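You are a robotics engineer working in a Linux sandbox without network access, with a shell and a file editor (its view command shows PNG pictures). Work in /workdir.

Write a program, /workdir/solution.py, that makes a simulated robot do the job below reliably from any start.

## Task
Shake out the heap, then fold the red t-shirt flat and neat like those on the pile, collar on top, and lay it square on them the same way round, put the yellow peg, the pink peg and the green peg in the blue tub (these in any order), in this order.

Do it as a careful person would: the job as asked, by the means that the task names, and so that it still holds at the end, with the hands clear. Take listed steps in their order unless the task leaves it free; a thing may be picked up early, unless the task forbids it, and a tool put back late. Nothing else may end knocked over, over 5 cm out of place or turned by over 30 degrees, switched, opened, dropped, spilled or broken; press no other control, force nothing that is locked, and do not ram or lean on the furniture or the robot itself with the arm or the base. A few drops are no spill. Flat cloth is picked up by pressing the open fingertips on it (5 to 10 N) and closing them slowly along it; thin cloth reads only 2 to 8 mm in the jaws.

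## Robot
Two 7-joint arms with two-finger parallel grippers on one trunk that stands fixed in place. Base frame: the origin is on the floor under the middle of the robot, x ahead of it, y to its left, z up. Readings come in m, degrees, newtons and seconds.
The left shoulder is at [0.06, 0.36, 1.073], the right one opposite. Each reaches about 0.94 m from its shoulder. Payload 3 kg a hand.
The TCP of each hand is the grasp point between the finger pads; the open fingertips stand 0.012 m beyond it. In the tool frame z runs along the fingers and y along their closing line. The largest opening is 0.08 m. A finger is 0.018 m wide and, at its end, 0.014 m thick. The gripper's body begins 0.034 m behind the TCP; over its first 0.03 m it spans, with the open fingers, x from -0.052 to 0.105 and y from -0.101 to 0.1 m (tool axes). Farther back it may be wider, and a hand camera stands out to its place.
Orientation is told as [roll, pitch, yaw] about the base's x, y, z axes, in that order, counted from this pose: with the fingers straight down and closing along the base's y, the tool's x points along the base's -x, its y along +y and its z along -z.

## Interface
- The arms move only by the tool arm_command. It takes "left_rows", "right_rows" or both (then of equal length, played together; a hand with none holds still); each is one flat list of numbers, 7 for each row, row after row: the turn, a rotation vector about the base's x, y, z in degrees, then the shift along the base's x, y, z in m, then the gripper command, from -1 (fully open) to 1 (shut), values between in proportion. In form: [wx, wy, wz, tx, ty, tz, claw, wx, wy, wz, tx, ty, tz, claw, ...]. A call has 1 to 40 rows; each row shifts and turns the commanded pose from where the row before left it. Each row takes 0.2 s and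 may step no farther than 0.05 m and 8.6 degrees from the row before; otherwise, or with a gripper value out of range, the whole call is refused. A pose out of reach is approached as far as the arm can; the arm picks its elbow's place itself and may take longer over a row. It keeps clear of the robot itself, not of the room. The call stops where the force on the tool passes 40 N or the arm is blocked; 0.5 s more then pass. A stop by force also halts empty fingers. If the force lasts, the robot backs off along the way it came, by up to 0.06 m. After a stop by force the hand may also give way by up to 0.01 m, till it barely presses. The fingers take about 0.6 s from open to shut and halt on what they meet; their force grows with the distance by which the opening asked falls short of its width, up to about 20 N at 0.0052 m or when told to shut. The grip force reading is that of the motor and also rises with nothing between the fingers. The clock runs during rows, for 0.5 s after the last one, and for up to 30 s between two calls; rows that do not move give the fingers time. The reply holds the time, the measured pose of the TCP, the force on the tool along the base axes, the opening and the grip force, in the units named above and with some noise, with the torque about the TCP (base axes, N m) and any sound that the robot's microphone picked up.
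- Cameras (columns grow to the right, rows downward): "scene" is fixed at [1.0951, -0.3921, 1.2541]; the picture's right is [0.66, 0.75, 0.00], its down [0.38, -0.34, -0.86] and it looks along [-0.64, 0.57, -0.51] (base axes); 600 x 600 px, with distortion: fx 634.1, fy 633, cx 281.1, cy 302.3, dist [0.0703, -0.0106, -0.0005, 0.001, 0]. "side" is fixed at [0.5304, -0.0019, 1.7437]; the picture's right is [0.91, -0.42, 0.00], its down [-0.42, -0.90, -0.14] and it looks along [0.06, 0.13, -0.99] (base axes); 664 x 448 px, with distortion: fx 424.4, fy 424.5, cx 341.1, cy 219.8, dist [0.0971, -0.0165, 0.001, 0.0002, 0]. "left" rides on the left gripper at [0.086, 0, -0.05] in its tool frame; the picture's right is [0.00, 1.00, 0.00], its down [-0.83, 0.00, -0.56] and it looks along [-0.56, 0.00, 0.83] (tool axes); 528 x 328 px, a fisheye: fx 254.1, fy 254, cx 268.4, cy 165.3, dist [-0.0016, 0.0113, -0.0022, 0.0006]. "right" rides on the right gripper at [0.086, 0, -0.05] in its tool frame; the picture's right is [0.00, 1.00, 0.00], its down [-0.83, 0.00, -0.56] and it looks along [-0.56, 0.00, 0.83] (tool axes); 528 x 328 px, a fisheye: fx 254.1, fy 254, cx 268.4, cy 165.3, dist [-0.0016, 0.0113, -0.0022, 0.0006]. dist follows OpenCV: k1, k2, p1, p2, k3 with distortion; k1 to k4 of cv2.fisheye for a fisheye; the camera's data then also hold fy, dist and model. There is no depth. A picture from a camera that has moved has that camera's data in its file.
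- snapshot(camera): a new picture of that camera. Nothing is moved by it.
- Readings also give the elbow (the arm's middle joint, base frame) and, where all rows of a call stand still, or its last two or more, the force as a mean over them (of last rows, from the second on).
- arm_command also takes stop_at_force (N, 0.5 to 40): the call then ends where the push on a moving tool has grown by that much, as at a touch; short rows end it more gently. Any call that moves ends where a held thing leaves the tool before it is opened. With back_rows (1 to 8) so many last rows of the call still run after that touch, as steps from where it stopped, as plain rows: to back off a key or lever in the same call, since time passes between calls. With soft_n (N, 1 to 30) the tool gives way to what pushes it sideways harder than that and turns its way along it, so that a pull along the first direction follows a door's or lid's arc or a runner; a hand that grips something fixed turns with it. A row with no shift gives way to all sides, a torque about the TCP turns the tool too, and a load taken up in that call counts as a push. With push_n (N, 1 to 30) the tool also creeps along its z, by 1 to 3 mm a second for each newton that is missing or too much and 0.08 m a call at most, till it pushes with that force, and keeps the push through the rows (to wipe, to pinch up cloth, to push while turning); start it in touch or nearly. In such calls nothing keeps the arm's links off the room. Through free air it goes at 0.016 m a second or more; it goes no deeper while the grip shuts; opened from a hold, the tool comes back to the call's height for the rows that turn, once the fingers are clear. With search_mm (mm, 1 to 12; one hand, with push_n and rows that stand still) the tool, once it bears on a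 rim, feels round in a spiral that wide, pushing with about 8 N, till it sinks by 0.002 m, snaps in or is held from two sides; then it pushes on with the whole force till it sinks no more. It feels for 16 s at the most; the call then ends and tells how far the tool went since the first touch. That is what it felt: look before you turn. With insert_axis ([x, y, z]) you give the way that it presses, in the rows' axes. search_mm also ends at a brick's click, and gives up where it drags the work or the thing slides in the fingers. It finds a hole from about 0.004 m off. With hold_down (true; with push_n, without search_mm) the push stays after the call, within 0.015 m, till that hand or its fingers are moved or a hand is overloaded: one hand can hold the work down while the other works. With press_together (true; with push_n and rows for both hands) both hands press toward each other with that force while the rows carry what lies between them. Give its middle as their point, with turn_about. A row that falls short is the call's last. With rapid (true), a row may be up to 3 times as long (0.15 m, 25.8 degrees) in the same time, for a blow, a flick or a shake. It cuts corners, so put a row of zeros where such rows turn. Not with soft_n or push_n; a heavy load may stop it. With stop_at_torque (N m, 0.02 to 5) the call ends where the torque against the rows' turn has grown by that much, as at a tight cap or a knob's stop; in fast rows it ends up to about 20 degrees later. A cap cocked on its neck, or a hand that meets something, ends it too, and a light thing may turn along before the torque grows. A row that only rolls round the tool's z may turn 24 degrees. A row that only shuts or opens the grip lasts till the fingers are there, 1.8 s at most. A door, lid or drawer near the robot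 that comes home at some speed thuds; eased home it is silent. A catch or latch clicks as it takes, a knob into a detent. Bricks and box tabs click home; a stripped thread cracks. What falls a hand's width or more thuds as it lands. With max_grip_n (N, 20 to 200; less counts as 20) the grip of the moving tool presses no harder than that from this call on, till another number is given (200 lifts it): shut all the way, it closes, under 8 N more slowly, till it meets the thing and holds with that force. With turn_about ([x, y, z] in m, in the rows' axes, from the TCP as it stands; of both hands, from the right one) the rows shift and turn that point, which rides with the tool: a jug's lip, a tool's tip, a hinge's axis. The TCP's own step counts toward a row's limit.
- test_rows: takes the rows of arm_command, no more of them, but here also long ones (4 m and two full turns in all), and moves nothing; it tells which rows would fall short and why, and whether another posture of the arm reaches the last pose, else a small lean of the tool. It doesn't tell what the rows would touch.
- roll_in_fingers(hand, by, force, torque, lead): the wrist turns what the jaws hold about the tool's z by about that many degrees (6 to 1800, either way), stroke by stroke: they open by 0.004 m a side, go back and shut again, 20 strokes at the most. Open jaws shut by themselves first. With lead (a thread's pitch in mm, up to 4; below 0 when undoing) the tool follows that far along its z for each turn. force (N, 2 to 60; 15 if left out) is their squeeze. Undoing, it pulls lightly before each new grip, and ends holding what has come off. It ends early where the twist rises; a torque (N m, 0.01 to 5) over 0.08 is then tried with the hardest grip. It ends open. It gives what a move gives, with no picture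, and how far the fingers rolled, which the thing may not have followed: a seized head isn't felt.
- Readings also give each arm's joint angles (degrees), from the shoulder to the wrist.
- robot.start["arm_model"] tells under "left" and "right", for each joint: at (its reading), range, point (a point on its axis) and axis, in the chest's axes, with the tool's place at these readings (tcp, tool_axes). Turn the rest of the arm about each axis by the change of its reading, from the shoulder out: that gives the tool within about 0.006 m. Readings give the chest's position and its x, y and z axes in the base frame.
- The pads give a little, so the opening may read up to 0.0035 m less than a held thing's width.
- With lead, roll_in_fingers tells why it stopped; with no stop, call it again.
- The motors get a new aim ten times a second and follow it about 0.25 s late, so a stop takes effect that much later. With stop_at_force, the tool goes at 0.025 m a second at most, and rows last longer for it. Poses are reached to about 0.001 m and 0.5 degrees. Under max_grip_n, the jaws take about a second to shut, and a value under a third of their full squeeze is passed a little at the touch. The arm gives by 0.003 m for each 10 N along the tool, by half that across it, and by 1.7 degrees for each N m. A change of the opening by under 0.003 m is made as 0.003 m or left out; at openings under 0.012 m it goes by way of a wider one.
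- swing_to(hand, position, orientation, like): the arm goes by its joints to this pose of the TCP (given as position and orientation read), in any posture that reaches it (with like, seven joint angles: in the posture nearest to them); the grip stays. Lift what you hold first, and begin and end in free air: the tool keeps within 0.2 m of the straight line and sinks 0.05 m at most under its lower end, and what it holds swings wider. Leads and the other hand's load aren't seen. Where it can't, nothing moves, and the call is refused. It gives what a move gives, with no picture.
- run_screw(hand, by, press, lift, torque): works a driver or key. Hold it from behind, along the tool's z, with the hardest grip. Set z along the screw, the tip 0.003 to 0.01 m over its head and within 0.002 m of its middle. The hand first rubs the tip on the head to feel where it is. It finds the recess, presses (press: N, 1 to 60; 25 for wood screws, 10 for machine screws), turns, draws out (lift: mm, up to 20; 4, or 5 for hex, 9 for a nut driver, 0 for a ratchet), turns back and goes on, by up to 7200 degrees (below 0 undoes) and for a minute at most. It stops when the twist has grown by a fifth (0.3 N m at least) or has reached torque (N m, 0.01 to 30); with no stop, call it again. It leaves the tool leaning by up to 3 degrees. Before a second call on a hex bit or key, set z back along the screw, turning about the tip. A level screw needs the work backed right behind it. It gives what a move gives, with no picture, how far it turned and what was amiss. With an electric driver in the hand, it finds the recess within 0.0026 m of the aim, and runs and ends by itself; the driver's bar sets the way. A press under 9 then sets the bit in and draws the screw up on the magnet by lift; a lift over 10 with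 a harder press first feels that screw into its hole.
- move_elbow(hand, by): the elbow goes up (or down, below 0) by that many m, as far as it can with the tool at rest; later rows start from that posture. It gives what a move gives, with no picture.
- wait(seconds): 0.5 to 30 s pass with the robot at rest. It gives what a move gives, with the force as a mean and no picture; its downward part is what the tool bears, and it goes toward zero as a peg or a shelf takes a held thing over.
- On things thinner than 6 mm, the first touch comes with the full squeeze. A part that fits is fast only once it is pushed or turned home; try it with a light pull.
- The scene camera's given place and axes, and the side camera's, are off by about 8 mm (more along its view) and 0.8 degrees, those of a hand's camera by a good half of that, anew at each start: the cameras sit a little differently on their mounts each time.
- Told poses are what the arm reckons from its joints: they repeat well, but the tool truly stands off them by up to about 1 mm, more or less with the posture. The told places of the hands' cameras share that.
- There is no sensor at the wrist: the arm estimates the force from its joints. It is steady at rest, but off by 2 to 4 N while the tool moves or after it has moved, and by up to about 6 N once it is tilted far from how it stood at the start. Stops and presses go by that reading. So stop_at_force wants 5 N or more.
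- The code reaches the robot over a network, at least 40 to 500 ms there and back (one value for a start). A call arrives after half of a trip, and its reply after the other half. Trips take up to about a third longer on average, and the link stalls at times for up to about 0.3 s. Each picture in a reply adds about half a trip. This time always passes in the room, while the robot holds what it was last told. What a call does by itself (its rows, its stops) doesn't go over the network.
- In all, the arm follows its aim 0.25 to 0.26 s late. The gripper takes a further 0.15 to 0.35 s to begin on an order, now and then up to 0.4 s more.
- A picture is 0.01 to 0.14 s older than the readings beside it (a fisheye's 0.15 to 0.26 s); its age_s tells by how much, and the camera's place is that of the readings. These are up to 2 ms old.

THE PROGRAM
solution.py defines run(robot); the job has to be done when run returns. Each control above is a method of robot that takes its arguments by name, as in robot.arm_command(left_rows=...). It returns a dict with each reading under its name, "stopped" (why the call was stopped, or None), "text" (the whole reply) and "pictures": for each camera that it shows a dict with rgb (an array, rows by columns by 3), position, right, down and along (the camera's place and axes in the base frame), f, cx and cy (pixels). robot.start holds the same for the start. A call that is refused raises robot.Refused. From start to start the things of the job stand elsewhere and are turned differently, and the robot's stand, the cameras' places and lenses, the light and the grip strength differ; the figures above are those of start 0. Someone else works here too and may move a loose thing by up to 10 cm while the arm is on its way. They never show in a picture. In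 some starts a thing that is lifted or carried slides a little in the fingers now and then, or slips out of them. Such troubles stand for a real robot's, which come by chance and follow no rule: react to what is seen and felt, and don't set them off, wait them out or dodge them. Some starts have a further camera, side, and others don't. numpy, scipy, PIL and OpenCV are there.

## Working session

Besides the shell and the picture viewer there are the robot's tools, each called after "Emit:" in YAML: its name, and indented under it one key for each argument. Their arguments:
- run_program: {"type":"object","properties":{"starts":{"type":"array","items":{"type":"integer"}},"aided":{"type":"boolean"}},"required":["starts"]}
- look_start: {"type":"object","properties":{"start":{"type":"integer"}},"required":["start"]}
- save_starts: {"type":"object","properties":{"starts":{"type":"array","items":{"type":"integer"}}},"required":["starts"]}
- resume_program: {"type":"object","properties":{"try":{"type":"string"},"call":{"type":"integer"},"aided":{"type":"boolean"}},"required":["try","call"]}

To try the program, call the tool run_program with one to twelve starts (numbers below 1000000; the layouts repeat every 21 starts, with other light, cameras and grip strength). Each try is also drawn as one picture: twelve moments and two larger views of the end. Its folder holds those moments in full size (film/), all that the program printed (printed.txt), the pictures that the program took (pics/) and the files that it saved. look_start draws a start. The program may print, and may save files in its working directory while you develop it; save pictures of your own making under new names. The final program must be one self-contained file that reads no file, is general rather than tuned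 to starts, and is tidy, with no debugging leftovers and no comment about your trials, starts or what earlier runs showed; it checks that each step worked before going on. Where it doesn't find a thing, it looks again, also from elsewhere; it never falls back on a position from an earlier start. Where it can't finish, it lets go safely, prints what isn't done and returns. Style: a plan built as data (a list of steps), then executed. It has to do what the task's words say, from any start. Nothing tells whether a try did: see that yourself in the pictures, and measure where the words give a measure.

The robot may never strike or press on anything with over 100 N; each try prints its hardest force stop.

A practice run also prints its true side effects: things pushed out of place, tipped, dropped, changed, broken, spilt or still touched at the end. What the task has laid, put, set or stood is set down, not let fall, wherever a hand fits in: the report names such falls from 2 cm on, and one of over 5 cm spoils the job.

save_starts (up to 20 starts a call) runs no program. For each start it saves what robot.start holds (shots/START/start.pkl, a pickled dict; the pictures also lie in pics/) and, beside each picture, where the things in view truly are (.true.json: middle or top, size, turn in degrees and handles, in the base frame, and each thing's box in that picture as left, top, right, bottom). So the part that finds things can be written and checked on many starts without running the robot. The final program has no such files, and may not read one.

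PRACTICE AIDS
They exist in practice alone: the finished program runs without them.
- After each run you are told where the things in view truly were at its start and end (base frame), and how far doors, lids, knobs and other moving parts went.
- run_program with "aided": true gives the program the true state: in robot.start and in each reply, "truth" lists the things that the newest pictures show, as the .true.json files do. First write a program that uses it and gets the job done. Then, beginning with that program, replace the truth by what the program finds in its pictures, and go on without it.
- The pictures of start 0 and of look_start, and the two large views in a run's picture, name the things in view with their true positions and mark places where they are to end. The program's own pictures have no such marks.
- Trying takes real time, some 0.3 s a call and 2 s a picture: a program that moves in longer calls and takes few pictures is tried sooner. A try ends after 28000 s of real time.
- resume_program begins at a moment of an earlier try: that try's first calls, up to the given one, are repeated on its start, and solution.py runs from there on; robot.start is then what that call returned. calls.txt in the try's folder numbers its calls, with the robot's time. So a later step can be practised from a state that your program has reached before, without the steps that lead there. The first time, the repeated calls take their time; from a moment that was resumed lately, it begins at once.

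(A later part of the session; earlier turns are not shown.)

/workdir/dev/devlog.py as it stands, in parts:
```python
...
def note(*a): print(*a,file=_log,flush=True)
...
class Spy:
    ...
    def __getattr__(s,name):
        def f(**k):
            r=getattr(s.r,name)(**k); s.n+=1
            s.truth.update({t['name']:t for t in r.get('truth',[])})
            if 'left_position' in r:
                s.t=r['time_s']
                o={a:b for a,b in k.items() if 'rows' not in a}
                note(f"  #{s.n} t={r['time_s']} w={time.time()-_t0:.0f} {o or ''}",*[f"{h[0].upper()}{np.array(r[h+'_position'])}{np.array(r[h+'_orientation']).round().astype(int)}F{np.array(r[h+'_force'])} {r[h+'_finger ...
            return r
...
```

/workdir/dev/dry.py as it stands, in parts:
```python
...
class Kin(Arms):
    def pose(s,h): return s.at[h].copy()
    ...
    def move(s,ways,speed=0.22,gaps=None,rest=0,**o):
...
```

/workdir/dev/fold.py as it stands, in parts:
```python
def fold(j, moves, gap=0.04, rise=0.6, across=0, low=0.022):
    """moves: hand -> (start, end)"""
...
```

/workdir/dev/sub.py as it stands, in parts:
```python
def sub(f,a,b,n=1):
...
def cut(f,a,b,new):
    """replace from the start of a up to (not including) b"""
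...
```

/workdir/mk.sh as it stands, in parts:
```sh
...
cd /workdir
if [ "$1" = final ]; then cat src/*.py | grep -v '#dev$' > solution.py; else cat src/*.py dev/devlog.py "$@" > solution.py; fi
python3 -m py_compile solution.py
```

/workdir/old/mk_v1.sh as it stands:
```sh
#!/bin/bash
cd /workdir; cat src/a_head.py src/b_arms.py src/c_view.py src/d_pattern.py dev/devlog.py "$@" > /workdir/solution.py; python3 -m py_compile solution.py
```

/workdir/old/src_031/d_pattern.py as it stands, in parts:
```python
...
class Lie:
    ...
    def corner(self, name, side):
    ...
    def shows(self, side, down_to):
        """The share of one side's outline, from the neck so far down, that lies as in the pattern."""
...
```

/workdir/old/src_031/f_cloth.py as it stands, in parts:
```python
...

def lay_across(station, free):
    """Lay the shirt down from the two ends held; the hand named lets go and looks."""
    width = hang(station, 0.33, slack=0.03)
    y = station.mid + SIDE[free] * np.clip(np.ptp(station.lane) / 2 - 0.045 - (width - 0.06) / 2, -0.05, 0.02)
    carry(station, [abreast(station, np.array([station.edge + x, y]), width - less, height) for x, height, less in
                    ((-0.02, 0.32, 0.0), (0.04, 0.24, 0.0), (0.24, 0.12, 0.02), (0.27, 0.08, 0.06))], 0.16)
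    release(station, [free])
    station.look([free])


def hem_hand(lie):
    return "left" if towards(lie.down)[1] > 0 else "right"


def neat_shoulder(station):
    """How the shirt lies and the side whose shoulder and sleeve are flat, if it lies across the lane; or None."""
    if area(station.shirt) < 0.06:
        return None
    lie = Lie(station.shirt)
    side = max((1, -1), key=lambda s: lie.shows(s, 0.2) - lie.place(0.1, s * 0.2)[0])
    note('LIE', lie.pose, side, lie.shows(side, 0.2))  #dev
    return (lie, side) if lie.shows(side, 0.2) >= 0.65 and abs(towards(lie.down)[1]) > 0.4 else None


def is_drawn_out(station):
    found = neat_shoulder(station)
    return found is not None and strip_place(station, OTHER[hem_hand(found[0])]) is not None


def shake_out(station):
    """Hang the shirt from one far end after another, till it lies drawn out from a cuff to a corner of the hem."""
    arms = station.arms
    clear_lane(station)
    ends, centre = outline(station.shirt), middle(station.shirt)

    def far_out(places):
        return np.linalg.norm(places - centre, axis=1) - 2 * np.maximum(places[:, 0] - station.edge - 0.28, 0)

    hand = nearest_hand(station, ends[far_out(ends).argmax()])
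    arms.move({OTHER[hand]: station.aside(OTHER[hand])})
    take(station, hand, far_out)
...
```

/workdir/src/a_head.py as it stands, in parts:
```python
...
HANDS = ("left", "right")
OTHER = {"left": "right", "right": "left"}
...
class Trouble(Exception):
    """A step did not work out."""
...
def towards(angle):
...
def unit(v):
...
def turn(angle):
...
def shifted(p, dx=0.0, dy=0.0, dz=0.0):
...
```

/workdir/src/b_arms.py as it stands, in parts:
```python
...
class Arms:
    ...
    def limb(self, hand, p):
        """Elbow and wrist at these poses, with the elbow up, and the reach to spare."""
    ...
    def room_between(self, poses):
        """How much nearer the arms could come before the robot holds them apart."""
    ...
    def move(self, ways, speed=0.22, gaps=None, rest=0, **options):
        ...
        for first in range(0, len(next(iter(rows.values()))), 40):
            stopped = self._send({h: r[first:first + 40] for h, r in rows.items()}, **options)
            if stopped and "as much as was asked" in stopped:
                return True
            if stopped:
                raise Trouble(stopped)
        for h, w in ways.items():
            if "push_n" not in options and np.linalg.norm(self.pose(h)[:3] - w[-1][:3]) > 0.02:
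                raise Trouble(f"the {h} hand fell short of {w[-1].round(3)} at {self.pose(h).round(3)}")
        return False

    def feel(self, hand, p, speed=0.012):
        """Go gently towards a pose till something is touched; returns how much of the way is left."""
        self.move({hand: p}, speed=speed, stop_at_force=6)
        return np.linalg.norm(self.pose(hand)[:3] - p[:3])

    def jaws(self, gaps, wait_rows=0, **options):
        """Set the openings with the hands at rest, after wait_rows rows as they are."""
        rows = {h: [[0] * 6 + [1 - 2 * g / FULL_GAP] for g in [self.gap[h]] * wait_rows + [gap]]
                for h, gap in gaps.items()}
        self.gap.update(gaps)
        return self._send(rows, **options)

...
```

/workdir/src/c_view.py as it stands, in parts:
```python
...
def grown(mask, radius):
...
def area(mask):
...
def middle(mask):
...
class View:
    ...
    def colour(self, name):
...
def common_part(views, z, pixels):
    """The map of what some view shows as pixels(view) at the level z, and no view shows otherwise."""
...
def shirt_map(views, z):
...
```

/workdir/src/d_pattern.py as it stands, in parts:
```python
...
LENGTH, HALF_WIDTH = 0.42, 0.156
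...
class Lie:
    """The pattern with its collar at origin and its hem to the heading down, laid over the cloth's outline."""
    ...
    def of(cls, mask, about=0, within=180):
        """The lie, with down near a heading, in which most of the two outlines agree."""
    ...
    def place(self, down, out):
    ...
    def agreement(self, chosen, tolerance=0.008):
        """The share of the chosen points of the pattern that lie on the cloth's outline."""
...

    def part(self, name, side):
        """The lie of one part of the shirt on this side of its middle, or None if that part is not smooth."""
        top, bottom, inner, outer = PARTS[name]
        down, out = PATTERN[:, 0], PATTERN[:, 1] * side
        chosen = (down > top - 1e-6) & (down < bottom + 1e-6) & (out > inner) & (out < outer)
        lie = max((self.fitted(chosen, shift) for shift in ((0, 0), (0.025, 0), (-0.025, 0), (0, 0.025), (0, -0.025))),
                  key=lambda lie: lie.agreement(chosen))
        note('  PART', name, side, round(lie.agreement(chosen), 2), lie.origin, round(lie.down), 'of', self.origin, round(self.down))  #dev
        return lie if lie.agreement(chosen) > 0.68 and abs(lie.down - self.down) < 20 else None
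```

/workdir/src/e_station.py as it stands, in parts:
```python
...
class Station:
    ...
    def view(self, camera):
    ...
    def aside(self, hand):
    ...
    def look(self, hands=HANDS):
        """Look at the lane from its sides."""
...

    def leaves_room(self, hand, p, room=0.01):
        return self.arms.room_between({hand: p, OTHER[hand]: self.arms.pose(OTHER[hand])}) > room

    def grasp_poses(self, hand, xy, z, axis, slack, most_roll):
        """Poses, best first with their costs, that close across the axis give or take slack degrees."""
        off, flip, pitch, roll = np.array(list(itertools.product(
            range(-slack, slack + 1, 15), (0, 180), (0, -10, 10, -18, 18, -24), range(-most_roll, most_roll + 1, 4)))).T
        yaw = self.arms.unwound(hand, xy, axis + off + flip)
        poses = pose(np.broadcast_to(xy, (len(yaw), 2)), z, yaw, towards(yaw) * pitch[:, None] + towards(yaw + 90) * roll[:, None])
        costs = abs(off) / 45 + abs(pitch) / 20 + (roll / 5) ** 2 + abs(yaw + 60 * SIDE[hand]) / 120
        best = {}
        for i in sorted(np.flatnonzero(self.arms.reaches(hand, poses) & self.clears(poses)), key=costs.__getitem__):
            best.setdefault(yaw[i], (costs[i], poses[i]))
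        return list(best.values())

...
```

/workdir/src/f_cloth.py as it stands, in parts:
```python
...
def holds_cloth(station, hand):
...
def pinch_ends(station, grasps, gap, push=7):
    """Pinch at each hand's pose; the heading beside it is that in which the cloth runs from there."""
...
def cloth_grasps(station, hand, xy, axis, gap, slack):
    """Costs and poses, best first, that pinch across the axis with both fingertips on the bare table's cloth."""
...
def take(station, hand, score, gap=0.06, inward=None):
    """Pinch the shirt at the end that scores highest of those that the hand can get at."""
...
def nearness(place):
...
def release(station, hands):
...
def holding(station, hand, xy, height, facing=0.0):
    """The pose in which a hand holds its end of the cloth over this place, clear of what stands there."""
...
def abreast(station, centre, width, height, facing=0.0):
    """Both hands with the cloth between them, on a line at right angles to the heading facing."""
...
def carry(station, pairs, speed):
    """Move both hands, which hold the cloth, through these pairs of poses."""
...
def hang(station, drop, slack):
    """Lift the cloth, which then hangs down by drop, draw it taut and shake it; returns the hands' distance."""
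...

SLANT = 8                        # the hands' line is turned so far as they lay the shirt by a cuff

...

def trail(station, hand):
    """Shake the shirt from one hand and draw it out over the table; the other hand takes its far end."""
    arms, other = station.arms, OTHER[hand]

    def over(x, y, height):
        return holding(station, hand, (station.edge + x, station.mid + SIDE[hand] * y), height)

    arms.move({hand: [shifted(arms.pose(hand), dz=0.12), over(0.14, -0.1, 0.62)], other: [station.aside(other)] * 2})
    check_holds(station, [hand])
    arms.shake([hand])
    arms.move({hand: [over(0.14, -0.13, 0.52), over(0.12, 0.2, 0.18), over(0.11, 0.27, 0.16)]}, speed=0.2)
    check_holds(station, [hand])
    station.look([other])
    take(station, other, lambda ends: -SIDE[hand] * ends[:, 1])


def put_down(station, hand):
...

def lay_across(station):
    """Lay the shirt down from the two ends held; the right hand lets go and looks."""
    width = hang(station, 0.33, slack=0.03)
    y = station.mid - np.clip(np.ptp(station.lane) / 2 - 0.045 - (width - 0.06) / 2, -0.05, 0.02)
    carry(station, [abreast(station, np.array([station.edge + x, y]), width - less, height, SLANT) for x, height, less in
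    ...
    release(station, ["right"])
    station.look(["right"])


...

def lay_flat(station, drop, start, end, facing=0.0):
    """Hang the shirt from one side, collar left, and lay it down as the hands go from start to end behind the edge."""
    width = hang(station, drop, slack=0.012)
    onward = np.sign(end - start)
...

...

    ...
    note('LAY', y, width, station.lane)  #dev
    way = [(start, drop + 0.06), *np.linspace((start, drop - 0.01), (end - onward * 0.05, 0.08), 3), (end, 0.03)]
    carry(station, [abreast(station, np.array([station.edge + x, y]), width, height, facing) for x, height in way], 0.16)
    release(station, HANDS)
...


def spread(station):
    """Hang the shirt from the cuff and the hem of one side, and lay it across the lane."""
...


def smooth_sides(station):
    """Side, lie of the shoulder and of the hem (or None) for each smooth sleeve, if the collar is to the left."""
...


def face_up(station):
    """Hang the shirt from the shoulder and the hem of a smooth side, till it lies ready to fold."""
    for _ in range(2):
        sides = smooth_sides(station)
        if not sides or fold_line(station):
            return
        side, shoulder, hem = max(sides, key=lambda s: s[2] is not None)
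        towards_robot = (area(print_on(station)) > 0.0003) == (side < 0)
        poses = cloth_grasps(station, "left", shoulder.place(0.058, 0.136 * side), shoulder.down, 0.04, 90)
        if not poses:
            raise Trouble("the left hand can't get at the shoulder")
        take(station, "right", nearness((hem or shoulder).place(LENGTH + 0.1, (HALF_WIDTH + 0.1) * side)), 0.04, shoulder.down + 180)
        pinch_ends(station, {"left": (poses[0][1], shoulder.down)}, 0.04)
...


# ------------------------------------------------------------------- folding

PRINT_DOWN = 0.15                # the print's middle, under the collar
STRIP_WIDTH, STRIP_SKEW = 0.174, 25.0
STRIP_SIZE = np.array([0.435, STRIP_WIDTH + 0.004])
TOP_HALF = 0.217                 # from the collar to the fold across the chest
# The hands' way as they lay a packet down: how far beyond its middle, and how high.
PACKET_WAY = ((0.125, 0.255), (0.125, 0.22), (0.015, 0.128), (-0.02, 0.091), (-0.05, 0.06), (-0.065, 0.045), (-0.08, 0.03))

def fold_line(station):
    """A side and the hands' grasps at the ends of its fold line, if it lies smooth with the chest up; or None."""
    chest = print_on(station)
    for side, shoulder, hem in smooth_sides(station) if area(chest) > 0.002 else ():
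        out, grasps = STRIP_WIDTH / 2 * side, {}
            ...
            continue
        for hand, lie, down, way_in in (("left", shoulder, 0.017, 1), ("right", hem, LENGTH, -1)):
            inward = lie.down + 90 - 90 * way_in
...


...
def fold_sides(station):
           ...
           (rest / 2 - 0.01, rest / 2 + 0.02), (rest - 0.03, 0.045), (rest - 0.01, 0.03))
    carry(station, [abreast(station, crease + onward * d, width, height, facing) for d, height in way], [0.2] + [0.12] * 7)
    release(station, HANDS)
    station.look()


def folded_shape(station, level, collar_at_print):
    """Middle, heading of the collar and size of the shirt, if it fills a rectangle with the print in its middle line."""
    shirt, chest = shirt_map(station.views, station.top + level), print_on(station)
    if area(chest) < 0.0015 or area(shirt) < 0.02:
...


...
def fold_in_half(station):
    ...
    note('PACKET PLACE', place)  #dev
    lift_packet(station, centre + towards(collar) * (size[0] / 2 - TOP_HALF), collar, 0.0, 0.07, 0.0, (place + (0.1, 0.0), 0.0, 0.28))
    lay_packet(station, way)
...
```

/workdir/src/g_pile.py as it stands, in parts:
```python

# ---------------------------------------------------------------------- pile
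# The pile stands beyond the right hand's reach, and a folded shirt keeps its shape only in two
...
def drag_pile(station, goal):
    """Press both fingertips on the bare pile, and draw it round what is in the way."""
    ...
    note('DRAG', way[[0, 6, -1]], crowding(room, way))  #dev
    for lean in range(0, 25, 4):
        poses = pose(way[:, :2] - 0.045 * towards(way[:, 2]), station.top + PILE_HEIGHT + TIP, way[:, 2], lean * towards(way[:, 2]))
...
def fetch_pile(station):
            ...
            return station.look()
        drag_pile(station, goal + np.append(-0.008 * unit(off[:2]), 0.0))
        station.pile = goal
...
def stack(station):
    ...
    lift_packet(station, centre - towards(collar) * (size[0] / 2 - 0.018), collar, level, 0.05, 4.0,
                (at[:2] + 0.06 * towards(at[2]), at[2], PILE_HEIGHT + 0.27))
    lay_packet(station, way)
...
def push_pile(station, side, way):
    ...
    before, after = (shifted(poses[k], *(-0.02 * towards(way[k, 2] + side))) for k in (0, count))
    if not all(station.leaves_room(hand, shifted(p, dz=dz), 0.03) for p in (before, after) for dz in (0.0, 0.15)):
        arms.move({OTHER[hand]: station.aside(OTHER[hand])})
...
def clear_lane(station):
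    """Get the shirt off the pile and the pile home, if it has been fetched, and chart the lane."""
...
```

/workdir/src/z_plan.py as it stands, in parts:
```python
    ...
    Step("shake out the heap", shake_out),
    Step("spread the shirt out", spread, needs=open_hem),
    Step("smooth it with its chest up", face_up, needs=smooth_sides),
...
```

Emit:
run_program:
  starts: [3,10,17,11]
  aided: true

```text
start 3: the program ran to its end; ended at 181 s after 76 calls; force stops 2, the hardest at 40 N; side effects: none; picture: runs/040_start3/film.png
truly, at the start (base frame, m): small red t-shirt middle [0.77, -0.063, 0.775], its own corners (two of the hem, then the upper outer ends) [[0.763, -0.107, 0.741], [0.743, -0.057, 0.742], [0.76, 0.053, 0.741], [0.828, -0.103, 0.741]], the middle of its top edge [0.771, -0.033, 0.796], 18% lying open; yellow peg middle [0.561, 0.465, 0.749], turned 102.0 degrees; peg tub top [0.635, 0.287, 0.744], turned -67.0 degrees; pink peg middle [0.621, 0.459, 0.749], turned -80.0 degrees; green peg middle [0.69, 0.451, 0.749], turned -70.0 degrees; blue tub middle [0.635, 0.287, 0.765], turned -67.0 degrees; folded green t-shirt middle [0.889, 0.269, 0.771], turned -95.0 degrees; folded blue t-shirt middle [0.89, 0.266, 0.75], turned -97.0 degrees
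truly, at the end (base frame, m): small red t-shirt middle [0.77, -0.063, 0.775], its own corners (two of the hem, then the upper outer ends) [[0.763, -0.107, 0.741], [0.743, -0.057, 0.742], [0.76, 0.053, 0.741], [0.828, -0.103, 0.741]], the middle of its top edge [0.771, -0.033, 0.796], 18% lying open; yellow peg middle [0.561, 0.465, 0.749], turned 102.0 degrees; peg tub top [0.635, 0.287, 0.744], turned -67.0 degrees; pink peg middle [0.621, 0.459, 0.749], turned -80.0 degrees; green peg middle [0.69, 0.451, 0.749], turned -70.0 degrees; folded green t-shirt middle [0.895, 0.259, 0.771], turned -96.0 degrees; blue tub middle [0.635, 0.287, 0.765], turned -67.0 degrees; folded blue t-shirt middle [0.895, 0.257, 0.75], turned -97.0 degrees; washing basket middle [0.726, -0.458, 0.785], turned -2.0 degrees

start 10: the program ran to its end; ended at 171 s after 76 calls; force stops 2, the hardest at 40 N; side effects: none; picture: runs/040_start10/film.png
truly, at the start (base frame, m): small red t-shirt middle [0.773, 0.009, 0.772], its own corners (two of the hem, then the upper outer ends) [[0.694, 0.004, 0.741], [0.766, 0.013, 0.741], [0.822, -0.089, 0.741], [0.718, 0.086, 0.741]], the middle of its top edge [0.857, -0.013, 0.745], 21% lying open; yellow peg middle [0.57, 0.49, 0.749], turned -90.0 degrees; peg tub top [0.642, 0.324, 0.744], turned -57.0 degrees; pink peg middle [0.627, 0.47, 0.749], turned -91.0 degrees; green peg middle [0.683, 0.474, 0.749], turned -94.0 degrees; blue tub middle [0.642, 0.324, 0.765], turned -57.0 degrees
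truly, at the end (base frame, m): small red t-shirt middle [0.773, 0.009, 0.772], its own corners (two of the hem, then the upper outer ends) [[0.694, 0.004, 0.741], [0.766, 0.013, 0.741], [0.822, -0.089, 0.741], [0.718, 0.086, 0.741]], the middle of its top edge [0.857, -0.013, 0.745], 21% lying open; yellow peg middle [0.57, 0.49, 0.749], turned -90.0 degrees; peg tub top [0.642, 0.324, 0.744], turned -57.0 degrees; pink peg middle [0.627, 0.47, 0.749], turned -91.0 degrees; green peg middle [0.683, 0.474, 0.749], turned -94.0 degrees; folded green t-shirt middle [0.887, 0.323, 0.771], turned -88.0 degrees; blue tub middle [0.642, 0.324, 0.765], turned -57.0 degrees; folded blue t-shirt middle [0.888, 0.326, 0.75], turned -89.0 degrees; washing basket middle [0.794, -0.364, 0.785], turned 12.0 degrees

start 17: the program ran to its end; ended at 165 s after 76 calls; force stops 2, the hardest at 40 N; side effects: none; picture: runs/040_start17/film.png
truly, at the start (base frame, m): small red t-shirt middle [0.77, -0.013, 0.775], its own corners (two of the hem, then the upper outer ends) [[0.763, -0.057, 0.741], [0.743, -0.007, 0.742], [0.761, 0.102, 0.741], [0.828, -0.053, 0.741]], the middle of its top edge [0.771, 0.016, 0.796], 18% lying open; yellow peg middle [0.572, 0.502, 0.749], turned -94.0 degrees; peg tub top [0.62, 0.369, 0.744], turned -88.0 degrees; pink peg middle [0.63, 0.51, 0.749], turned -99.0 degrees; green peg middle [0.684, 0.504, 0.749], turned -100.0 degrees; blue tub middle [0.62, 0.369, 0.765], turned -88.0 degrees
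truly, at the end (base frame, m): small red t-shirt middle [0.77, -0.013, 0.775], its own corners (two of the hem, then the upper outer ends) [[0.763, -0.057, 0.741], [0.743, -0.007, 0.742], [0.761, 0.102, 0.741], [0.828, -0.053, 0.741]], the middle of its top edge [0.771, 0.016, 0.796], 18% lying open; yellow peg middle [0.572, 0.502, 0.749], turned -94.0 degrees; peg tub top [0.62, 0.369, 0.744], turned -88.0 degrees; pink peg middle [0.63, 0.51, 0.749], turned -99.0 degrees; green peg middle [0.684, 0.504, 0.749], turned -100.0 degrees; folded green t-shirt middle [0.864, 0.325, 0.771], turned -102.0 degrees; folded blue t-shirt middle [0.863, 0.322, 0.75], turned -103.0 degrees; blue tub middle [0.62, 0.369, 0.765], turned -88.0 degrees; washing basket middle [0.754, -0.389, 0.785], turned 7.0 degrees

start 11: the program ran to its end; ended at 191 s after 76 calls; force stops 0; side effects: none; picture: runs/040_start11/film.png
truly, at the start (base frame, m): small red t-shirt middle [0.77, -0.113, 0.775], its own corners (two of the hem, then the upper outer ends) [[0.763, -0.157, 0.741], [0.743, -0.107, 0.742], [0.76, 0.003, 0.741], [0.828, -0.153, 0.741]], the middle of its top edge [0.771, -0.083, 0.796], 18% lying open; yellow peg middle [0.547, 0.441, 0.749], turned 102.0 degrees; peg tub top [0.607, 0.237, 0.744], turned -88.0 degrees; pink peg middle [0.625, 0.406, 0.749], turned -75.0 degrees; green peg middle [0.677, 0.394, 0.749], turned -85.0 degrees; blue tub middle [0.607, 0.237, 0.765], turned -88.0 degrees
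truly, at the end (base frame, m): small red t-shirt middle [0.77, -0.113, 0.775], its own corners (two of the hem, then the upper outer ends) [[0.763, -0.157, 0.741], [0.743, -0.107, 0.742], [0.76, 0.003, 0.741], [0.828, -0.153, 0.741]], the middle of its top edge [0.771, -0.083, 0.796], 18% lying open; yellow peg middle [0.547, 0.441, 0.749], turned 102.0 degrees; peg tub top [0.607, 0.237, 0.744], turned -88.0 degrees; pink peg middle [0.625, 0.406, 0.749], turned -75.0 degrees; green peg middle [0.677, 0.394, 0.749], turned -85.0 degrees; folded green t-shirt middle [0.853, 0.202, 0.771], turned -99.0 degrees; folded blue t-shirt middle [0.851, 0.204, 0.75], turned -99.0 degrees; blue tub middle [0.607, 0.237, 0.765], turned -88.0 degrees; washing basket middle [0.768, -0.492, 0.785], turned -1.0 degrees
```

```bash
cd /workdir; grep -h '^DRAG' runs/040_*/log.txt | cut -c1-200; grep -hE '^(ELB|SHORT)' runs/040_start11/log.txt | cut -c1-420
```

```text
DRAG 16 0 0.04 stopped in row 3 (left hand):  err [-8. 66. 13.] shear [-1. -1.  0.] hand err [-7. 52. -5. 12.]
DRAG 16 10 0.04 ok err [ 3. -3. -1.] shear [0. 0. 0.] hand err [ 6. -4. -5. -1.]
DRAG 12 0 0.04 stopped in row 5 (left hand):  err [-3. 52. 10.] shear [-1. -2.  1.] hand err [-2. 41. -4.  9.]
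DRAG 12 10 0.04 ok err [ 5. -5. -1.] shear [ 1.  2. -1.] hand err [ 8. -4. -5. -1.]
DRAG 16 0 0.02 ok err [3. 8. 1.] shear [-2. -6.  1.] hand err [ 3.  4. -7. -0.]
DRAG 16 16 0.04 ok err [ 7. -8. -1.] shear [ 1.  7. -1.] hand err [12. -6. -5. -1.]
DRAG 13 16 0.03 ok err [5. 9. 1.] shear [-2. -8.  1.] hand err [ 8.  4. -4.  1.]
DRAG 16 8 0.025 ok err [ 6. -9. -1.] shear [1. 8. 0.] hand err [ 7. -6. -6. -1.]
DRAG 16 0 0.04 ok err [ 2. 12.  3.] shear [-2.  6.  0.] hand err [ 2.  4. -6.  0.]
DRAG 16 10 0.04 ok err [ 5. -7. -1.] shear [ 2. -6.  0.] hand err [ 7. -6. -5. -0.]
DRAG 12 0 0.04 ok err [ 1. 37.  9.] shear [-2.  8.  1.] hand err [ 1.  2. -6.  0.]
DRAG 12 10 0.04 ok err [ 4. -5.  0.] shear [ 0.  0. -1.] hand err [ 7. -4. -5. -0.]
DRAG 16 0 0.02 ok err [ 5. 21.  6.] shear [-1.  4.  0.] hand err [ 2.  3. -7.  1.]
DRAG 16 16 0.04 ok err [ 7. -6. -1.] shear [ 0. -4.  1.] hand err [12. -7. -5. -1.]
DRAG 13 16 0.03 ok err [ 6. 11.  4.] shear [-1.  5. -1.] hand err [ 8.  2. -4.  0.]
DRAG 16 8 0.025 ok err [ 5. -8. -2.] shear [ 0. -6.  1.] hand err [ 6. -5. -5. -1.]
DRAG 16 0 0.04 ok err [ 3. 19.  5.] shear [-3.  7.  0.] hand err [ 2.  3. -7.  0.]
DRAG 16 10 0.04 ok err [ 5. -7. -1.] shear [ 3. -6.  0.] hand err [ 8. -6. -6. -0.]
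DRAG 12 0 0.04 stopped in row 5 (left hand):  err [-3. 57. 12.] shear [-1.  1.  0.] hand err [-3. 38. -5.  9.]
DRAG 12 10 0.04 ok err [ 4. -4.  0.] shear [ 1. -2.  0.] hand err [ 6. -3. -5.  0.]
DRAG 16 0 0.02 stopped in row 8 (left hand):  err [-2. 52. 11.] shear [-1.  2.  0.] hand err [-4. 38. -5.  9.]
DRAG 16 16 0.04 ok err [ 7. -8. -1.] shear [ 0. -1.  0.] hand err [10. -8. -5. -1.]
DRAG 13 16 0.03 ok err [6. 9. 2.] shear [-3.  7.  0.] hand err [ 8.  2. -4.  0.]
DRAG 16 8 0.025 ok err [  6. -10.  -1.] shear [ 3. -7.  0.] hand err [ 8. -7. -6. -0.]
DRAG 16 0 0.04 stopped in row 3 (left hand):  err [-8. 66. 13.] shear [-1. -0.  1.] hand err [-9. 53. -5. 12.]
DRAG 16 10 0.04 ok err [ 2. -4. -1.] shear [1. 0. 0.] hand err [ 7. -3. -6. -0.]
DRAG 12 0 0.04 stopped in row 4 (left hand):  err [-5. 59. 12.] shear [0. 0. 0.] hand err [-5. 44. -5. 10.]
DRAG 12 10 0.04 ok err [ 5. -5. -1.] shear [-1. -0.  0.] hand err [ 6. -4. -5.  0.]
DRAG 16 0 0.02 ok err [-1. 47. 10.] shear [ 0. -1. -1.] hand err [-2. 29. -7.  6.]
DRAG 16 16 0.04 ok err [ 7. -6. -1.] shear [-0.  1.  0.] hand err [11. -6. -5. -0.]
DRAG 13 16 0.03 ok err [5. 7. 1.] shear [-2.  5.  1.] hand err [ 8.  3. -5.  0.]
DRAG 16 8 0.025 ok err [  6. -10.  -1.] shear [ 2. -4.  0.] hand err [ 8. -7. -6. -0.]
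ELB left [  0.68   0.11   1.17 -89.8   -0.1   -0.  ] true [0.242 0.303 1.338] model [0.235 0.288 1.339] [11.6, 21.3, 13.8, 75.7, -4.9, 83.6, -64.8]
ELB right [ 0.68 -0.29  1.17 90.1   0.1   0.  ] true [ 0.201 -0.344  1.367] model [ 0.201 -0.344  1.367] [6.6, 11.2, -0.4, 89.5, 0.1, 79.3, -83.8]
ELB left [  0.63  -0.11   0.85 -18.1   -0.    -0.  ] true [0.296 0.184 1.214] model [0.287 0.173 1.215] [34.9, 49.8, 6.3, 76.1, -5.9, 54.4, 24.4]
ELB right [  0.83  -0.33   0.85 -81.89  -1.54 -18.62] true [ 0.369 -0.288  1.149] model [ 0.374 -0.326  1.156] [18.8, 62.9, -23.0, 56.7, 2.3, 66.4, 88.1]
ELB left [  0.63  -0.11   0.93 -18.1   -0.    -0.  ] true [0.282 0.195 1.246] model [0.273 0.184 1.247] [34.6, 43.4, 6.9, 75.1, -5.3, 61.7, 24.0]
ELB right [  0.83  -0.33   0.93 -82.1   -1.88 -18.15] true [ 0.36  -0.291  1.183] model [ 0.363 -0.326  1.189] [19.1, 56.7, -23.7, 55.9, 1.8, 73.4, 86.5]
ELB right [ 0.68 -0.29  1.17 90.1  -0.3  -0.1 ] true [ 0.202 -0.345  1.367] model [ 0.202 -0.344  1.367] [5.2, 11.2, 1.2, 89.5, -0.3, 79.5, -83.7]
ELB left [  0.68   0.11   1.17 -89.9    0.    -0.3 ] true [0.242 0.305 1.338] model [0.236 0.289 1.339] [10.4, 21.4, 15.2, 75.7, -5.3, 83.4, -64.7]
ELB left [  0.59  -0.05   0.85 -22.3   -0.26   0.43] true [0.275 0.224 1.277] model [0.261 0.205 1.279] [29.3, 36.8, 9.2, 99.8, -8.1, 44.5, 20.2]
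ELB right [  0.81  -0.29   0.85 -75.78   4.56 -17.62] true [ 0.345 -0.264  1.2  ] model [ 0.354 -0.315  1.208] [24.5, 53.3, -22.0, 75.5, -0.9, 52.1, 87.4]
ELB left [  0.59  -0.04   0.93 -21.9   -0.11  -0.28] true [0.251 0.24  1.309] model [0.238 0.224 1.31 ] [28.2, 29.2, 10.5, 99.5, -6.1, 51.7, 19.3]
ELB right [  0.81  -0.29   0.93 -76.08   3.91 -17.78] true [ 0.329 -0.269  1.234] model [ 0.337 -0.315  1.241] [25.3, 46.7, -23.2, 74.6, -1.8, 60.1, 86.1]
ELB right [ 0.68 -0.29  1.17 90.2  -0.1  -0.5 ] true [ 0.202 -0.346  1.367] model [ 0.202 -0.344  1.367] [4.0, 11.2, 2.7, 89.4, -1.0, 79.6, -83.3]
ELB left [  0.68   0.11   1.17 -89.9    0.    -0.1 ] true [0.243 0.306 1.338] model [0.235 0.289 1.339] [9.3, 21.4, 16.6, 75.9, -6.0, 83.5, -64.4]
ELB right [ 0.56  0.    0.86 14.8   0.21  0.37] true [ 0.247 -0.241  1.313] model [ 0.24  -0.231  1.313] [30.6, 28.2, 5.3, 113.0, -3.8, 38.6, 23.4]
ELB right [  0.64  -0.29   1.3  105.68  18.02   0.42] true [ 0.11  -0.355  1.396] model [ 0.11  -0.353  1.396] [11.0, -5.7, -3.3, 97.0, -2.4, 70.9, -97.6]
SHORT the right hand fell short of [  0.9   -0.25   1.2  105.    25.     0.  ] at [  0.879  -0.252   1.206 104.562  24.787  -0.37 ] 'time_s: 52.8\nleft_position: [0.6787, 0.1073, 1.1703]\nleft_orientation: [0.0, 0.0, -89.9]\nleft_force: [-0.1, -0.8, 1.2]\nleft_wrist_torque: [0.18, -0.01, -0.14]\nleft_finger_gap: 0.08\nleft_grip_force: 0.0\nleft_joint angles: [9.4, 21.5, 16.6, 75.7, -6.0, 83.6, -64.4]\nleft_elbow: [0.
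ELB right [  0.88  -0.25   1.21 104.56  24.79  -0.37] true [ 0.354 -0.316  1.207] model [ 0.349 -0.318  1.219] [9.1, 51.1, -2.5, 28.6, -1.8, 75.8, -96.5]
ELB right [ 0.67 -0.29  0.89 98.3   0.11 -0.08] true [ 0.263 -0.328  1.327] model [ 0.264 -0.336  1.327] [10.5, 24.4, -4.1, 113.6, 2.4, 42.0, -93.3]
ELB right [  0.64  -0.22   0.86 190.    -0.14  -0.33] true [ 0.273 -0.341  1.32 ] model [ 0.265 -0.31   1.322] [-0.4, 26.5, 14.2, 116.8, -10.7, 38.1, -169.2]
ELB right [ 0.67 -0.29  0.89 97.8   0.07  0.21] true [ 0.263 -0.33   1.327] model [ 0.264 -0.336  1.327] [9.4, 24.4, -2.9, 113.7, 2.1, 41.9, -92.5]
ELB right [ 0.55 -0.45  1.12 60.   -0.   -0.  ] true [ 0.081 -0.376  1.399] model [ 0.084 -0.365  1.399] [1.9, -10.7, -11.9, 123.2, -2.4, 67.3, -68.9]
```

```bash
cd /workdir && r=runs/039_start; tail -22 ${r}3/log.txt | cut -c1-200 | grep -v '^ \[' | head -16; python3 dev/mont.py 5 380 ${r}3/v26_look.jpg ${r}3/v31_lane.jpg ${r}3/v32_look.jpg ${r}19/v06_look.jpg ${r}19/v15_look.jpg ${r}19/v16_look.jpg ${r}19/v18_look.jpg ${r}19/v25_look.jpg ${r}19/v26_look.jpg ${r}19/v28_look.jpg  ${r}19/v08_look.jpg ${r}19/v31_look.jpg ${r}10/v11_look.jpg ${r}11/v06_look.jpg ${r}14/v13_look.jpg
```

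```text
DUMP v30_over call 214 
PILE [  0.886   0.27  -18.435] ('truly', array([0.891, 0.267, 0.771]), np.float64(-108.75)) ('truly', array([0.892, 0.27 , 0.75 ]), np.float64(-109.75))
  #215 t=584.8 w=3427  L[0.543 0.188 1.181][0 0 0]F[-1.7 -0.6  0.5] 80.0mm 0.1N R[ 0.541 -0.351  1.181][0 0 0]F[-1.   0.6  0.6] 79.8mm 0.0N  
DUMP v31_lane call 217 area 0.0243
LANE [-0.346  0.174] 0.5200000000000005
  #218 t=588.7 w=3433  L[0.544 0.271 1.119][  0   0 -60]F[-0.9 -2.   1. ] 80.0mm 0.0N  
TAKE right [  0.569  -0.121   0.752 127.342  -0.      0.   ] -52.657670174392436 [ 0.556 -0.104]
  #219 t=593.8 w=3442  R[ 0.569 -0.124  0.764][  0   0 127]F[-0.2  0.   1.9] 59.8mm 0.0N  
  #220 t=595.9 w=3457 {'stop_at_force': 6} R[ 0.569 -0.124  0.756][  0   0 127]F[-0.5  0.3  3. ] 59.8mm 0.8N stopped in row 6 (right hand): the force on the tool changed by as much as was asked; the c
  #221 t=599.3 w=3490 {'push_n': 7} R[ 0.57  -0.123  0.755][  0   0 127]F[0.2 0.7 7. ] 8.0mm 37.2N  
  #222 t=603.5 w=3536  L[0.544 0.271 1.12 ][  0   0 -60]F[-0.3 -0.5  1. ] 80.0mm 0.0N R[0.651 0.01  1.356][   2   21 -143]F[-1.1 -0.5 -2.1] 6.6mm 32.7N  
  #223 t=607.4 w=3572 {'rapid': True} R[0.652 0.011 1.357][   2   21 -143]F[-0.7  1.  -0.6] 6.5mm 32.1N  
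  #224 t=611.6 w=3610  R[ 0.621 -0.359  0.9  ][   0    0 -175]F[-1.   0.5 -1.1] 6.4mm 31.7N  
  #225 t=613.7 w=3623  L[0.673 0.111 1.17 ][  0   0 -90]F[-0.6 -0.3  1.1] 80.0mm 0.1N  
DUMP v32_look call 226 area 0.0669
SETBACK shake out the heap the left hand can't get at the shirt
```

View /workdir/dev/m.jpg

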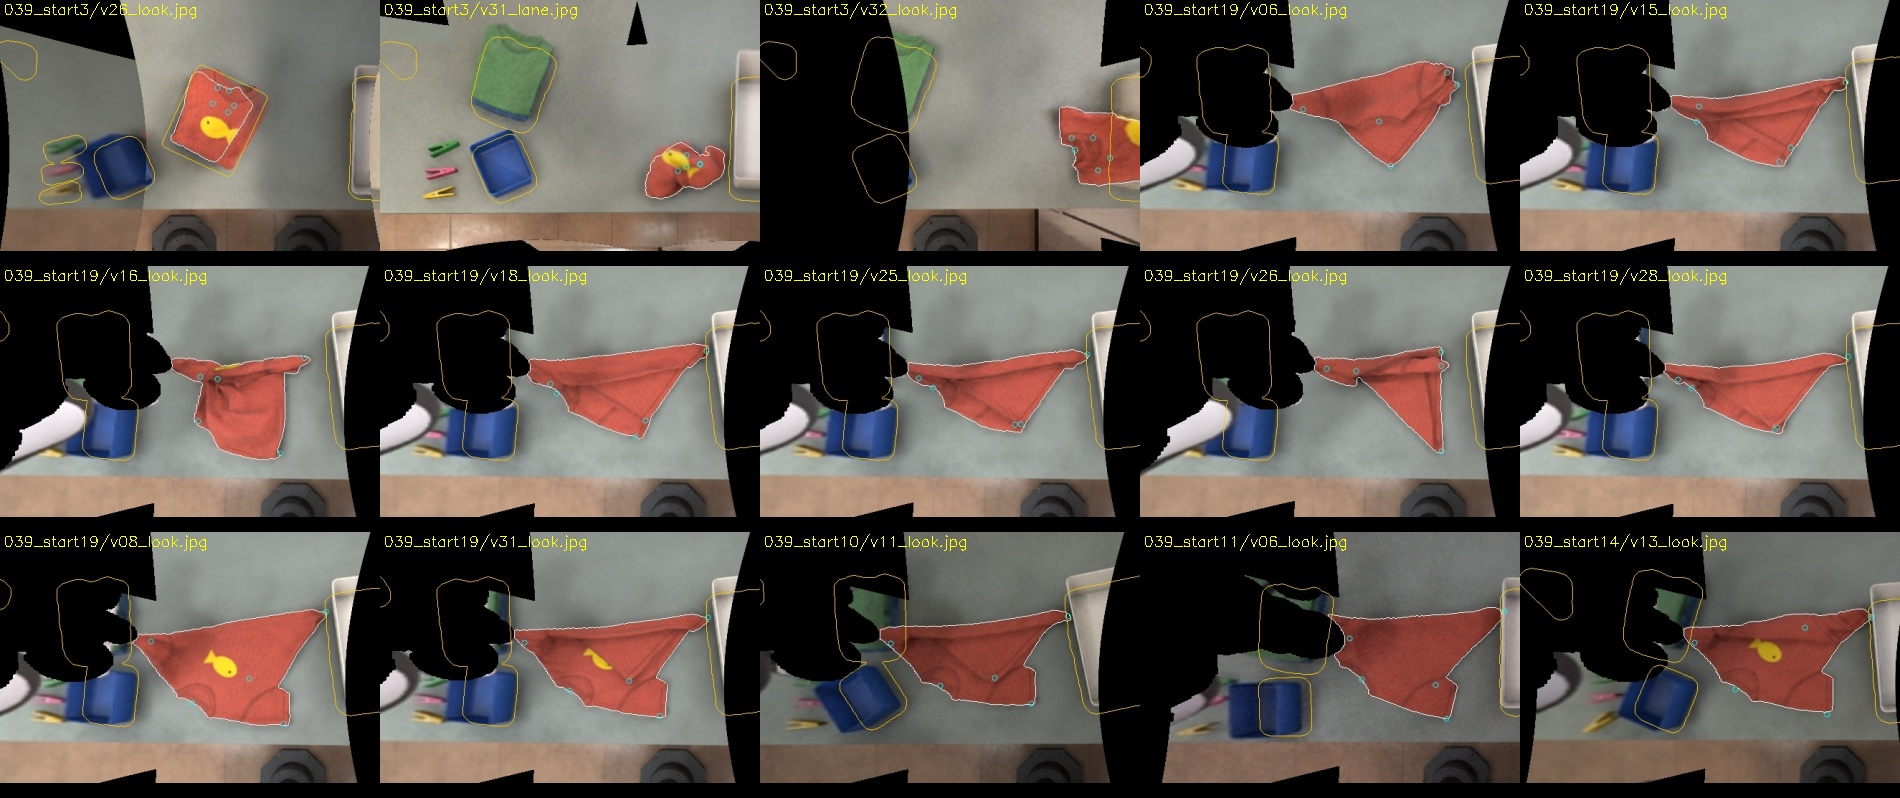

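```bash
cd /workdir && cat dev/sub.py && python3 - <<'E'
exec(open('dev/sub.py').read())
f='src/f_cloth.py'
cut(f,'SLANT = 8 ','def trail(','''SLANT = -8                       # the hands' line is turned so far as they lay the shirt across
DIAGONAL = 38                    # between the shirt's middle line and that from a cuff to the hem's other corner


def print_on(station, level=0.01):
    """The map of the print on the shirt's chest, as far as it shows."""
    return common_part(station.views, station.top + level, lambda view: view.colour("yellow")) & grown(station.shirt, 0.02)


''')
cut(f,'def lay_across(','def lay_flat(','''def lay_across(station, free):
    """Lay the shirt down from the two ends held; the hand named lets go and looks."""
    width = hang(station, 0.33, slack=0.03)
    y = station.mid - np.clip(np.ptp(station.lane) / 2 - 0.055 - (width - 0.06) / 2, -0.05, 0.0)
    carry(station, [abreast(station, np.array([station.edge + x, y + aside]), width - less, height, SLANT) for x, aside, height, less in
                    ((0.02, 0.02, 0.32, 0.0), (0.08, 0.02, 0.24, 0.0), (0.28, 0.0, 0.12, 0.02), (0.31, 0.0, 0.08, 0.06))], 0.16)
    release(station, [free])
    station.look([free])


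def open_hem(station):
    """The lie of the hem's right corner, if the shirt lies open from its cuffs and the left hand has one; or None."""
    if area(station.shirt) < 0.08 or not holds_cloth(station, "left"):
        return None
    lie = Lie.of(station.shirt, 180 + SLANT, 32)
    return lie.part("hem", -1) and lie.part("hem", 1)


def free_shoulder(station):
    """The lie of the near shoulder, if the shirt lies open from a cuff on the left to the hem on the right; or None."""
    if area(station.shirt) < 0.06:
        return None
    lie = Lie.of(station.shirt, SLANT - DIAGONAL, 20)
    return lie.part("sleeve", -1) and lie.part("shoulder", -1, least=0.84)


def shake_out(station):
    """Hang the shirt from one far end after another, till it hangs open from a cuff and the hem's other corner."""
    clear_lane(station)
    centre, free = middle(station.shirt), "right"
    station.arms.move({"left": station.aside("left")})
    take(station, "right", lambda ends: -nearness(centre)(ends) - 2 * np.maximum(ends[:, 0] - station.edge - 0.26, 0))
    trail(station, "right")
    put_down(station, "right")
    trail(station, "left")
    for _ in range(7):
        lay_across(station, free)
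        if free_shoulder(station):
            return
        hem = open_hem(station)
        if hem:
            take(station, "right", nearness(hem.place(LENGTH + 0.03, HALF_WIDTH + 0.03)), 0.04, hem.down + 142)
        else:
            release(station, [OTHER[free]])
            station.arms.move({"right": station.aside("right")})
            take(station, "left", lambda ends: -ends[:, 0])
            trail(station, "left")
        free = "left" if hem else "right"
    raise Trouble("the shirt does not hang open")


''')
cut(f,'def spread(','def smooth_sides(','''def lay_by_side(station, side, shoulder):
    """With a corner of the hem in the right hand, take the shoulder of that side too, and lay the shirt chest up."""
    towards_robot = (area(print_on(station)) > 0.0002) == (side < 0)
    poses = [p for _, p in cloth_grasps(station, "left", shoulder.place(0.058, 0.136 * side), shoulder.down, 0.04, 90)
             if station.leaves_room("left", p)]
    if not poses:
        raise Trouble("the left hand can't get at the shoulder")
    note('TAKE shoulder', poses[0], towards_robot)  #dev
    pinch_ends(station, {"left": (poses[0], shoulder.down)}, 0.04)
    lay_flat(station, *((0.39, 0.05) if towards_robot else (0.005, 0.345)))


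def spread(station):
    """Change from the cuff to the shoulder that is on the same side as the hem's corner."""
    shoulder = free_shoulder(station)
    if not holds_cloth(station, "right"):
        take(station, "right", nearness(shoulder.place(LENGTH + 0.05, -HALF_WIDTH - 0.05)), 0.04, shoulder.down + 170)
        station.arms.move({"right": holding(station, "right", station.arms.pose("right")[:2], 0.06)}, speed=0.12)
    release(station, ["left"])
    lay_by_side(station, -1, shoulder)


''')
cut(f,'def face_up(','# ---------------------------------------------------------------'+'---- folding','''def face_up(station):
    """Hang the shirt from the shoulder and the hem of a smooth side, till it lies ready to fold."""
    for _ in range(3):
        sides = smooth_sides(station)
        if not sides or fold_line(station):
            return
        side, shoulder, hem = max(sides, key=lambda s: s[2] is not None)
        take(station, "right", nearness((hem or shoulder).place(LENGTH + 0.1, (HALF_WIDTH + 0.1) * side)), 0.04, shoulder.down + 180)
        lay_by_side(station, side, shoulder)


''')
sub(f,'''def lay_flat(station, drop, start, end, facing=0.0):
    """Hang the shirt from one side, collar left, and lay it down as the hands go from start to end behind the edge."""
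    width = hang(station, drop, slack=0.012)''','''def lay_flat(station, start, end):
    """Hang the shirt from one side, collar left, and lay it down as the hands go from start to end behind the edge."""
    width = hang(station, 0.39, slack=0.012)''')
sub(f,'way = [(start, drop + 0.06), *np.linspace((start, drop - 0.01), (end','way = [(start, 0.45), *np.linspace((start, 0.38), (end')
sub(f,'y]), width, height, facing) for x, height in way], 0.16)','y]), width, height) for x, height in way], 0.16)')
# folding
sub(f,'''STRIP_WIDTH, STRIP_SKEW = 0.174, 25.0
''','''STRIP_WIDTH, STRIP_SKEW = 0.174, 25.0
STRIP_TAPER = 0.014              # it is made narrower at the collar, where it widens again as it hangs
''')
sub(f,'TOP_HALF = 0.217 ','TOP_HALF = 0.234 ')
sub(f,'((0.125, 0.255), (0.125, 0.22), (0.015, 0.128),','((0.125, 0.27), (0.125, 0.23), (0.015, 0.131),')
sub(f,'area(chest) > 0.002 else','area(chest) > 0.0012 else')
sub(f,'''        for hand, lie, down, way_in in (("left", shoulder, 0.017, 1), ("right", hem, LENGTH, -1)):''','''        for hand, lie, down, out, way_in in (("left", shoulder, 0.015, out - side * STRIP_TAPER / 2, 1), ("right", hem, LENGTH, out, -1)):''')
sub(f,'''    carry(station, [abreast(station, crease + onward * d, width, height, facing) for d, height in way], [0.2] + [0.12] * 7)
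''','''    pairs = [abreast(station, crease + onward * d, width, height, facing) for d, height in way]
    for pair, (d, height) in zip(pairs, way):
        pair["left"][:3] -= STRIP_TAPER * np.append(onward * (np.clip(d / rest, 0, 1) - 0.5), min(height / rest, 1))
    carry(station, pairs, [0.2] + [0.12] * 7)
''')
sub(f,'shirt_map(station.views, station.top + level), print_on(station)','shirt_map(station.views, station.top + level), print_on(station, level)')
sub(f,'(place + (0.1, 0.0), 0.0, 0.28))','(place + (0.1, 0.0), 0.0, 0.295))')
f='src/d_pattern.py'
sub(f,'def part(self, name, side):','def part(self, name, side, least=0.68):')
sub(f,'lie.agreement(chosen) > 0.68 and','lie.agreement(chosen) > least and')
f='src/e_station.py'
cut(f,'    def leaves_room(','    def grasp_poses(','''    def leaves_room(self, hand, p):
        """Whether the hand can come down to this pose with the other arm where it is."""
        other = {OTHER[hand]: self.arms.pose(OTHER[hand])}
        return all(self.arms.room_between({hand: shifted(p, dz=dz), **other}) > 0.03 for dz in (0.0, 0.07, 0.14))

''')
f='src/g_pile.py'
sub(f,'if not all(station.leaves_room(hand, shifted(p, dz=dz), 0.03) for p in (before, after) for dz in (0.0, 0.15)):','if not (station.leaves_room(hand, before) and station.leaves_room(hand, after)):')
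sub(f,'for lean in range(0, 25, 4):','for lean in range(12, 25, 4):')
sub(f,'drag_pile(station, goal + np.append(-0.008 * unit(off[:2]), 0.0))','drag_pile(station, goal - np.append(0.008 * unit(off[:2]) + 0.005 * towards(goal[2]), 0.0))')
sub(f,'PILE_HEIGHT + 0.27))','PILE_HEIGHT + 0.285))')
f='src/z_plan.py'
sub(f,'spread, needs=open_hem','spread, needs=free_shoulder')
f='src/b_arms.py'
sub(f,'''                raise Trouble(f"the {h} hand fell short of {w[-1].round(3)} at {self.pose(h).round(3)}")
        return False
''','''                raise Trouble(f"the {h} hand fell short of {w[-1].round(3)} at {self.pose(h).round(3)}")
        if not options:
            self.raise_elbows(ways)
        return False

    def raise_elbows(self, hands):
        """Bring back an elbow that has swung out, once the arms have room."""
        poses = {h: self.pose(h) for h in HANDS}
        for h in hands:
            off = self.limb(h, poses[h])[0] - turn(-self.frame) @ self.last[h + "_elbow"]
            if np.linalg.norm(off) > 0.09 and off[2] > 0.015 and self.room_between(poses) > 0.06:
                note('ELBOW', h, off, self.last[h + '_joint angles'])  #dev
                self.last = self.robot.move_elbow(hand=h, by=float(off[2]))
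''')
s=open('dev/devlog.py').read()
s=s.replace("""E{np.array(r[h+'_elbow']).round(2)}""","""E{np.array(r[h+'_elbow']).round(2)} J{np.array(r[h+'_joint angles']).round().astype(int)}""")
open('dev/devlog.py','w').write(s)
E
sed -n 70,100p dev/dry.py
```

```text
def sub(f,a,b,n=1):
    f='/workdir/src/'+f if not f.startswith('/') else f
    s=open(f).read(); assert s.count(a)>=1,(f,a); open(f,'w').write(s.replace(a,b) if n==0 else s.replace(a,b,n))
def cut(f,a,b,new):
    """replace from the start of a up to (not including) b"""
    f='/workdir/src/'+f; s=open(f).read(); i=s.index(a); k=len(s) if b is None else s.index(b,i+1); open(f,'w').write(s[:i]+new+s[k:])
            def look(hands=HANDS): keep(hands); st.shirt=st.shirt&False
            st.look=look; attempt(face_up,st); st.look=keep
        elif fold_line(st) is None: print('    no fold line',side,y)
        else: a.span=0.38; attempt(fold_sides,st)
    try: c=strip_place(st)
    except Trouble: return
    globals()['strip_shape']=lambda st:(c+rng.normal(0,0.006,2),65+rng.normal(0,2),STRIP_SIZE); attempt(fold_in_half,st)
_note=note
def note(*a):
    if a[0]=='LAY': cur.arms.lay=a[1:3]
    if a[0]=='PACKET PLACE': cur.packet=a[1]
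    _note(*a)
if __name__=='__main__':
  for n in map(int,sys.argv[1:]):
    cur=st=setup(n); print(n,'lane',st.lane,'edge %.3f top %.3f frame %.1f'%(st.edge,st.top,st.arms.frame)); cloth(st,np.random.default_rng(n))Traceback (most recent call last):
  File "<stdin>", line 3, in <module>
  File "<string>", line 6, in cut
FileNotFoundError: [Errno 2] No such file or directory: '/workdir/src/src/f_cloth.py'
```

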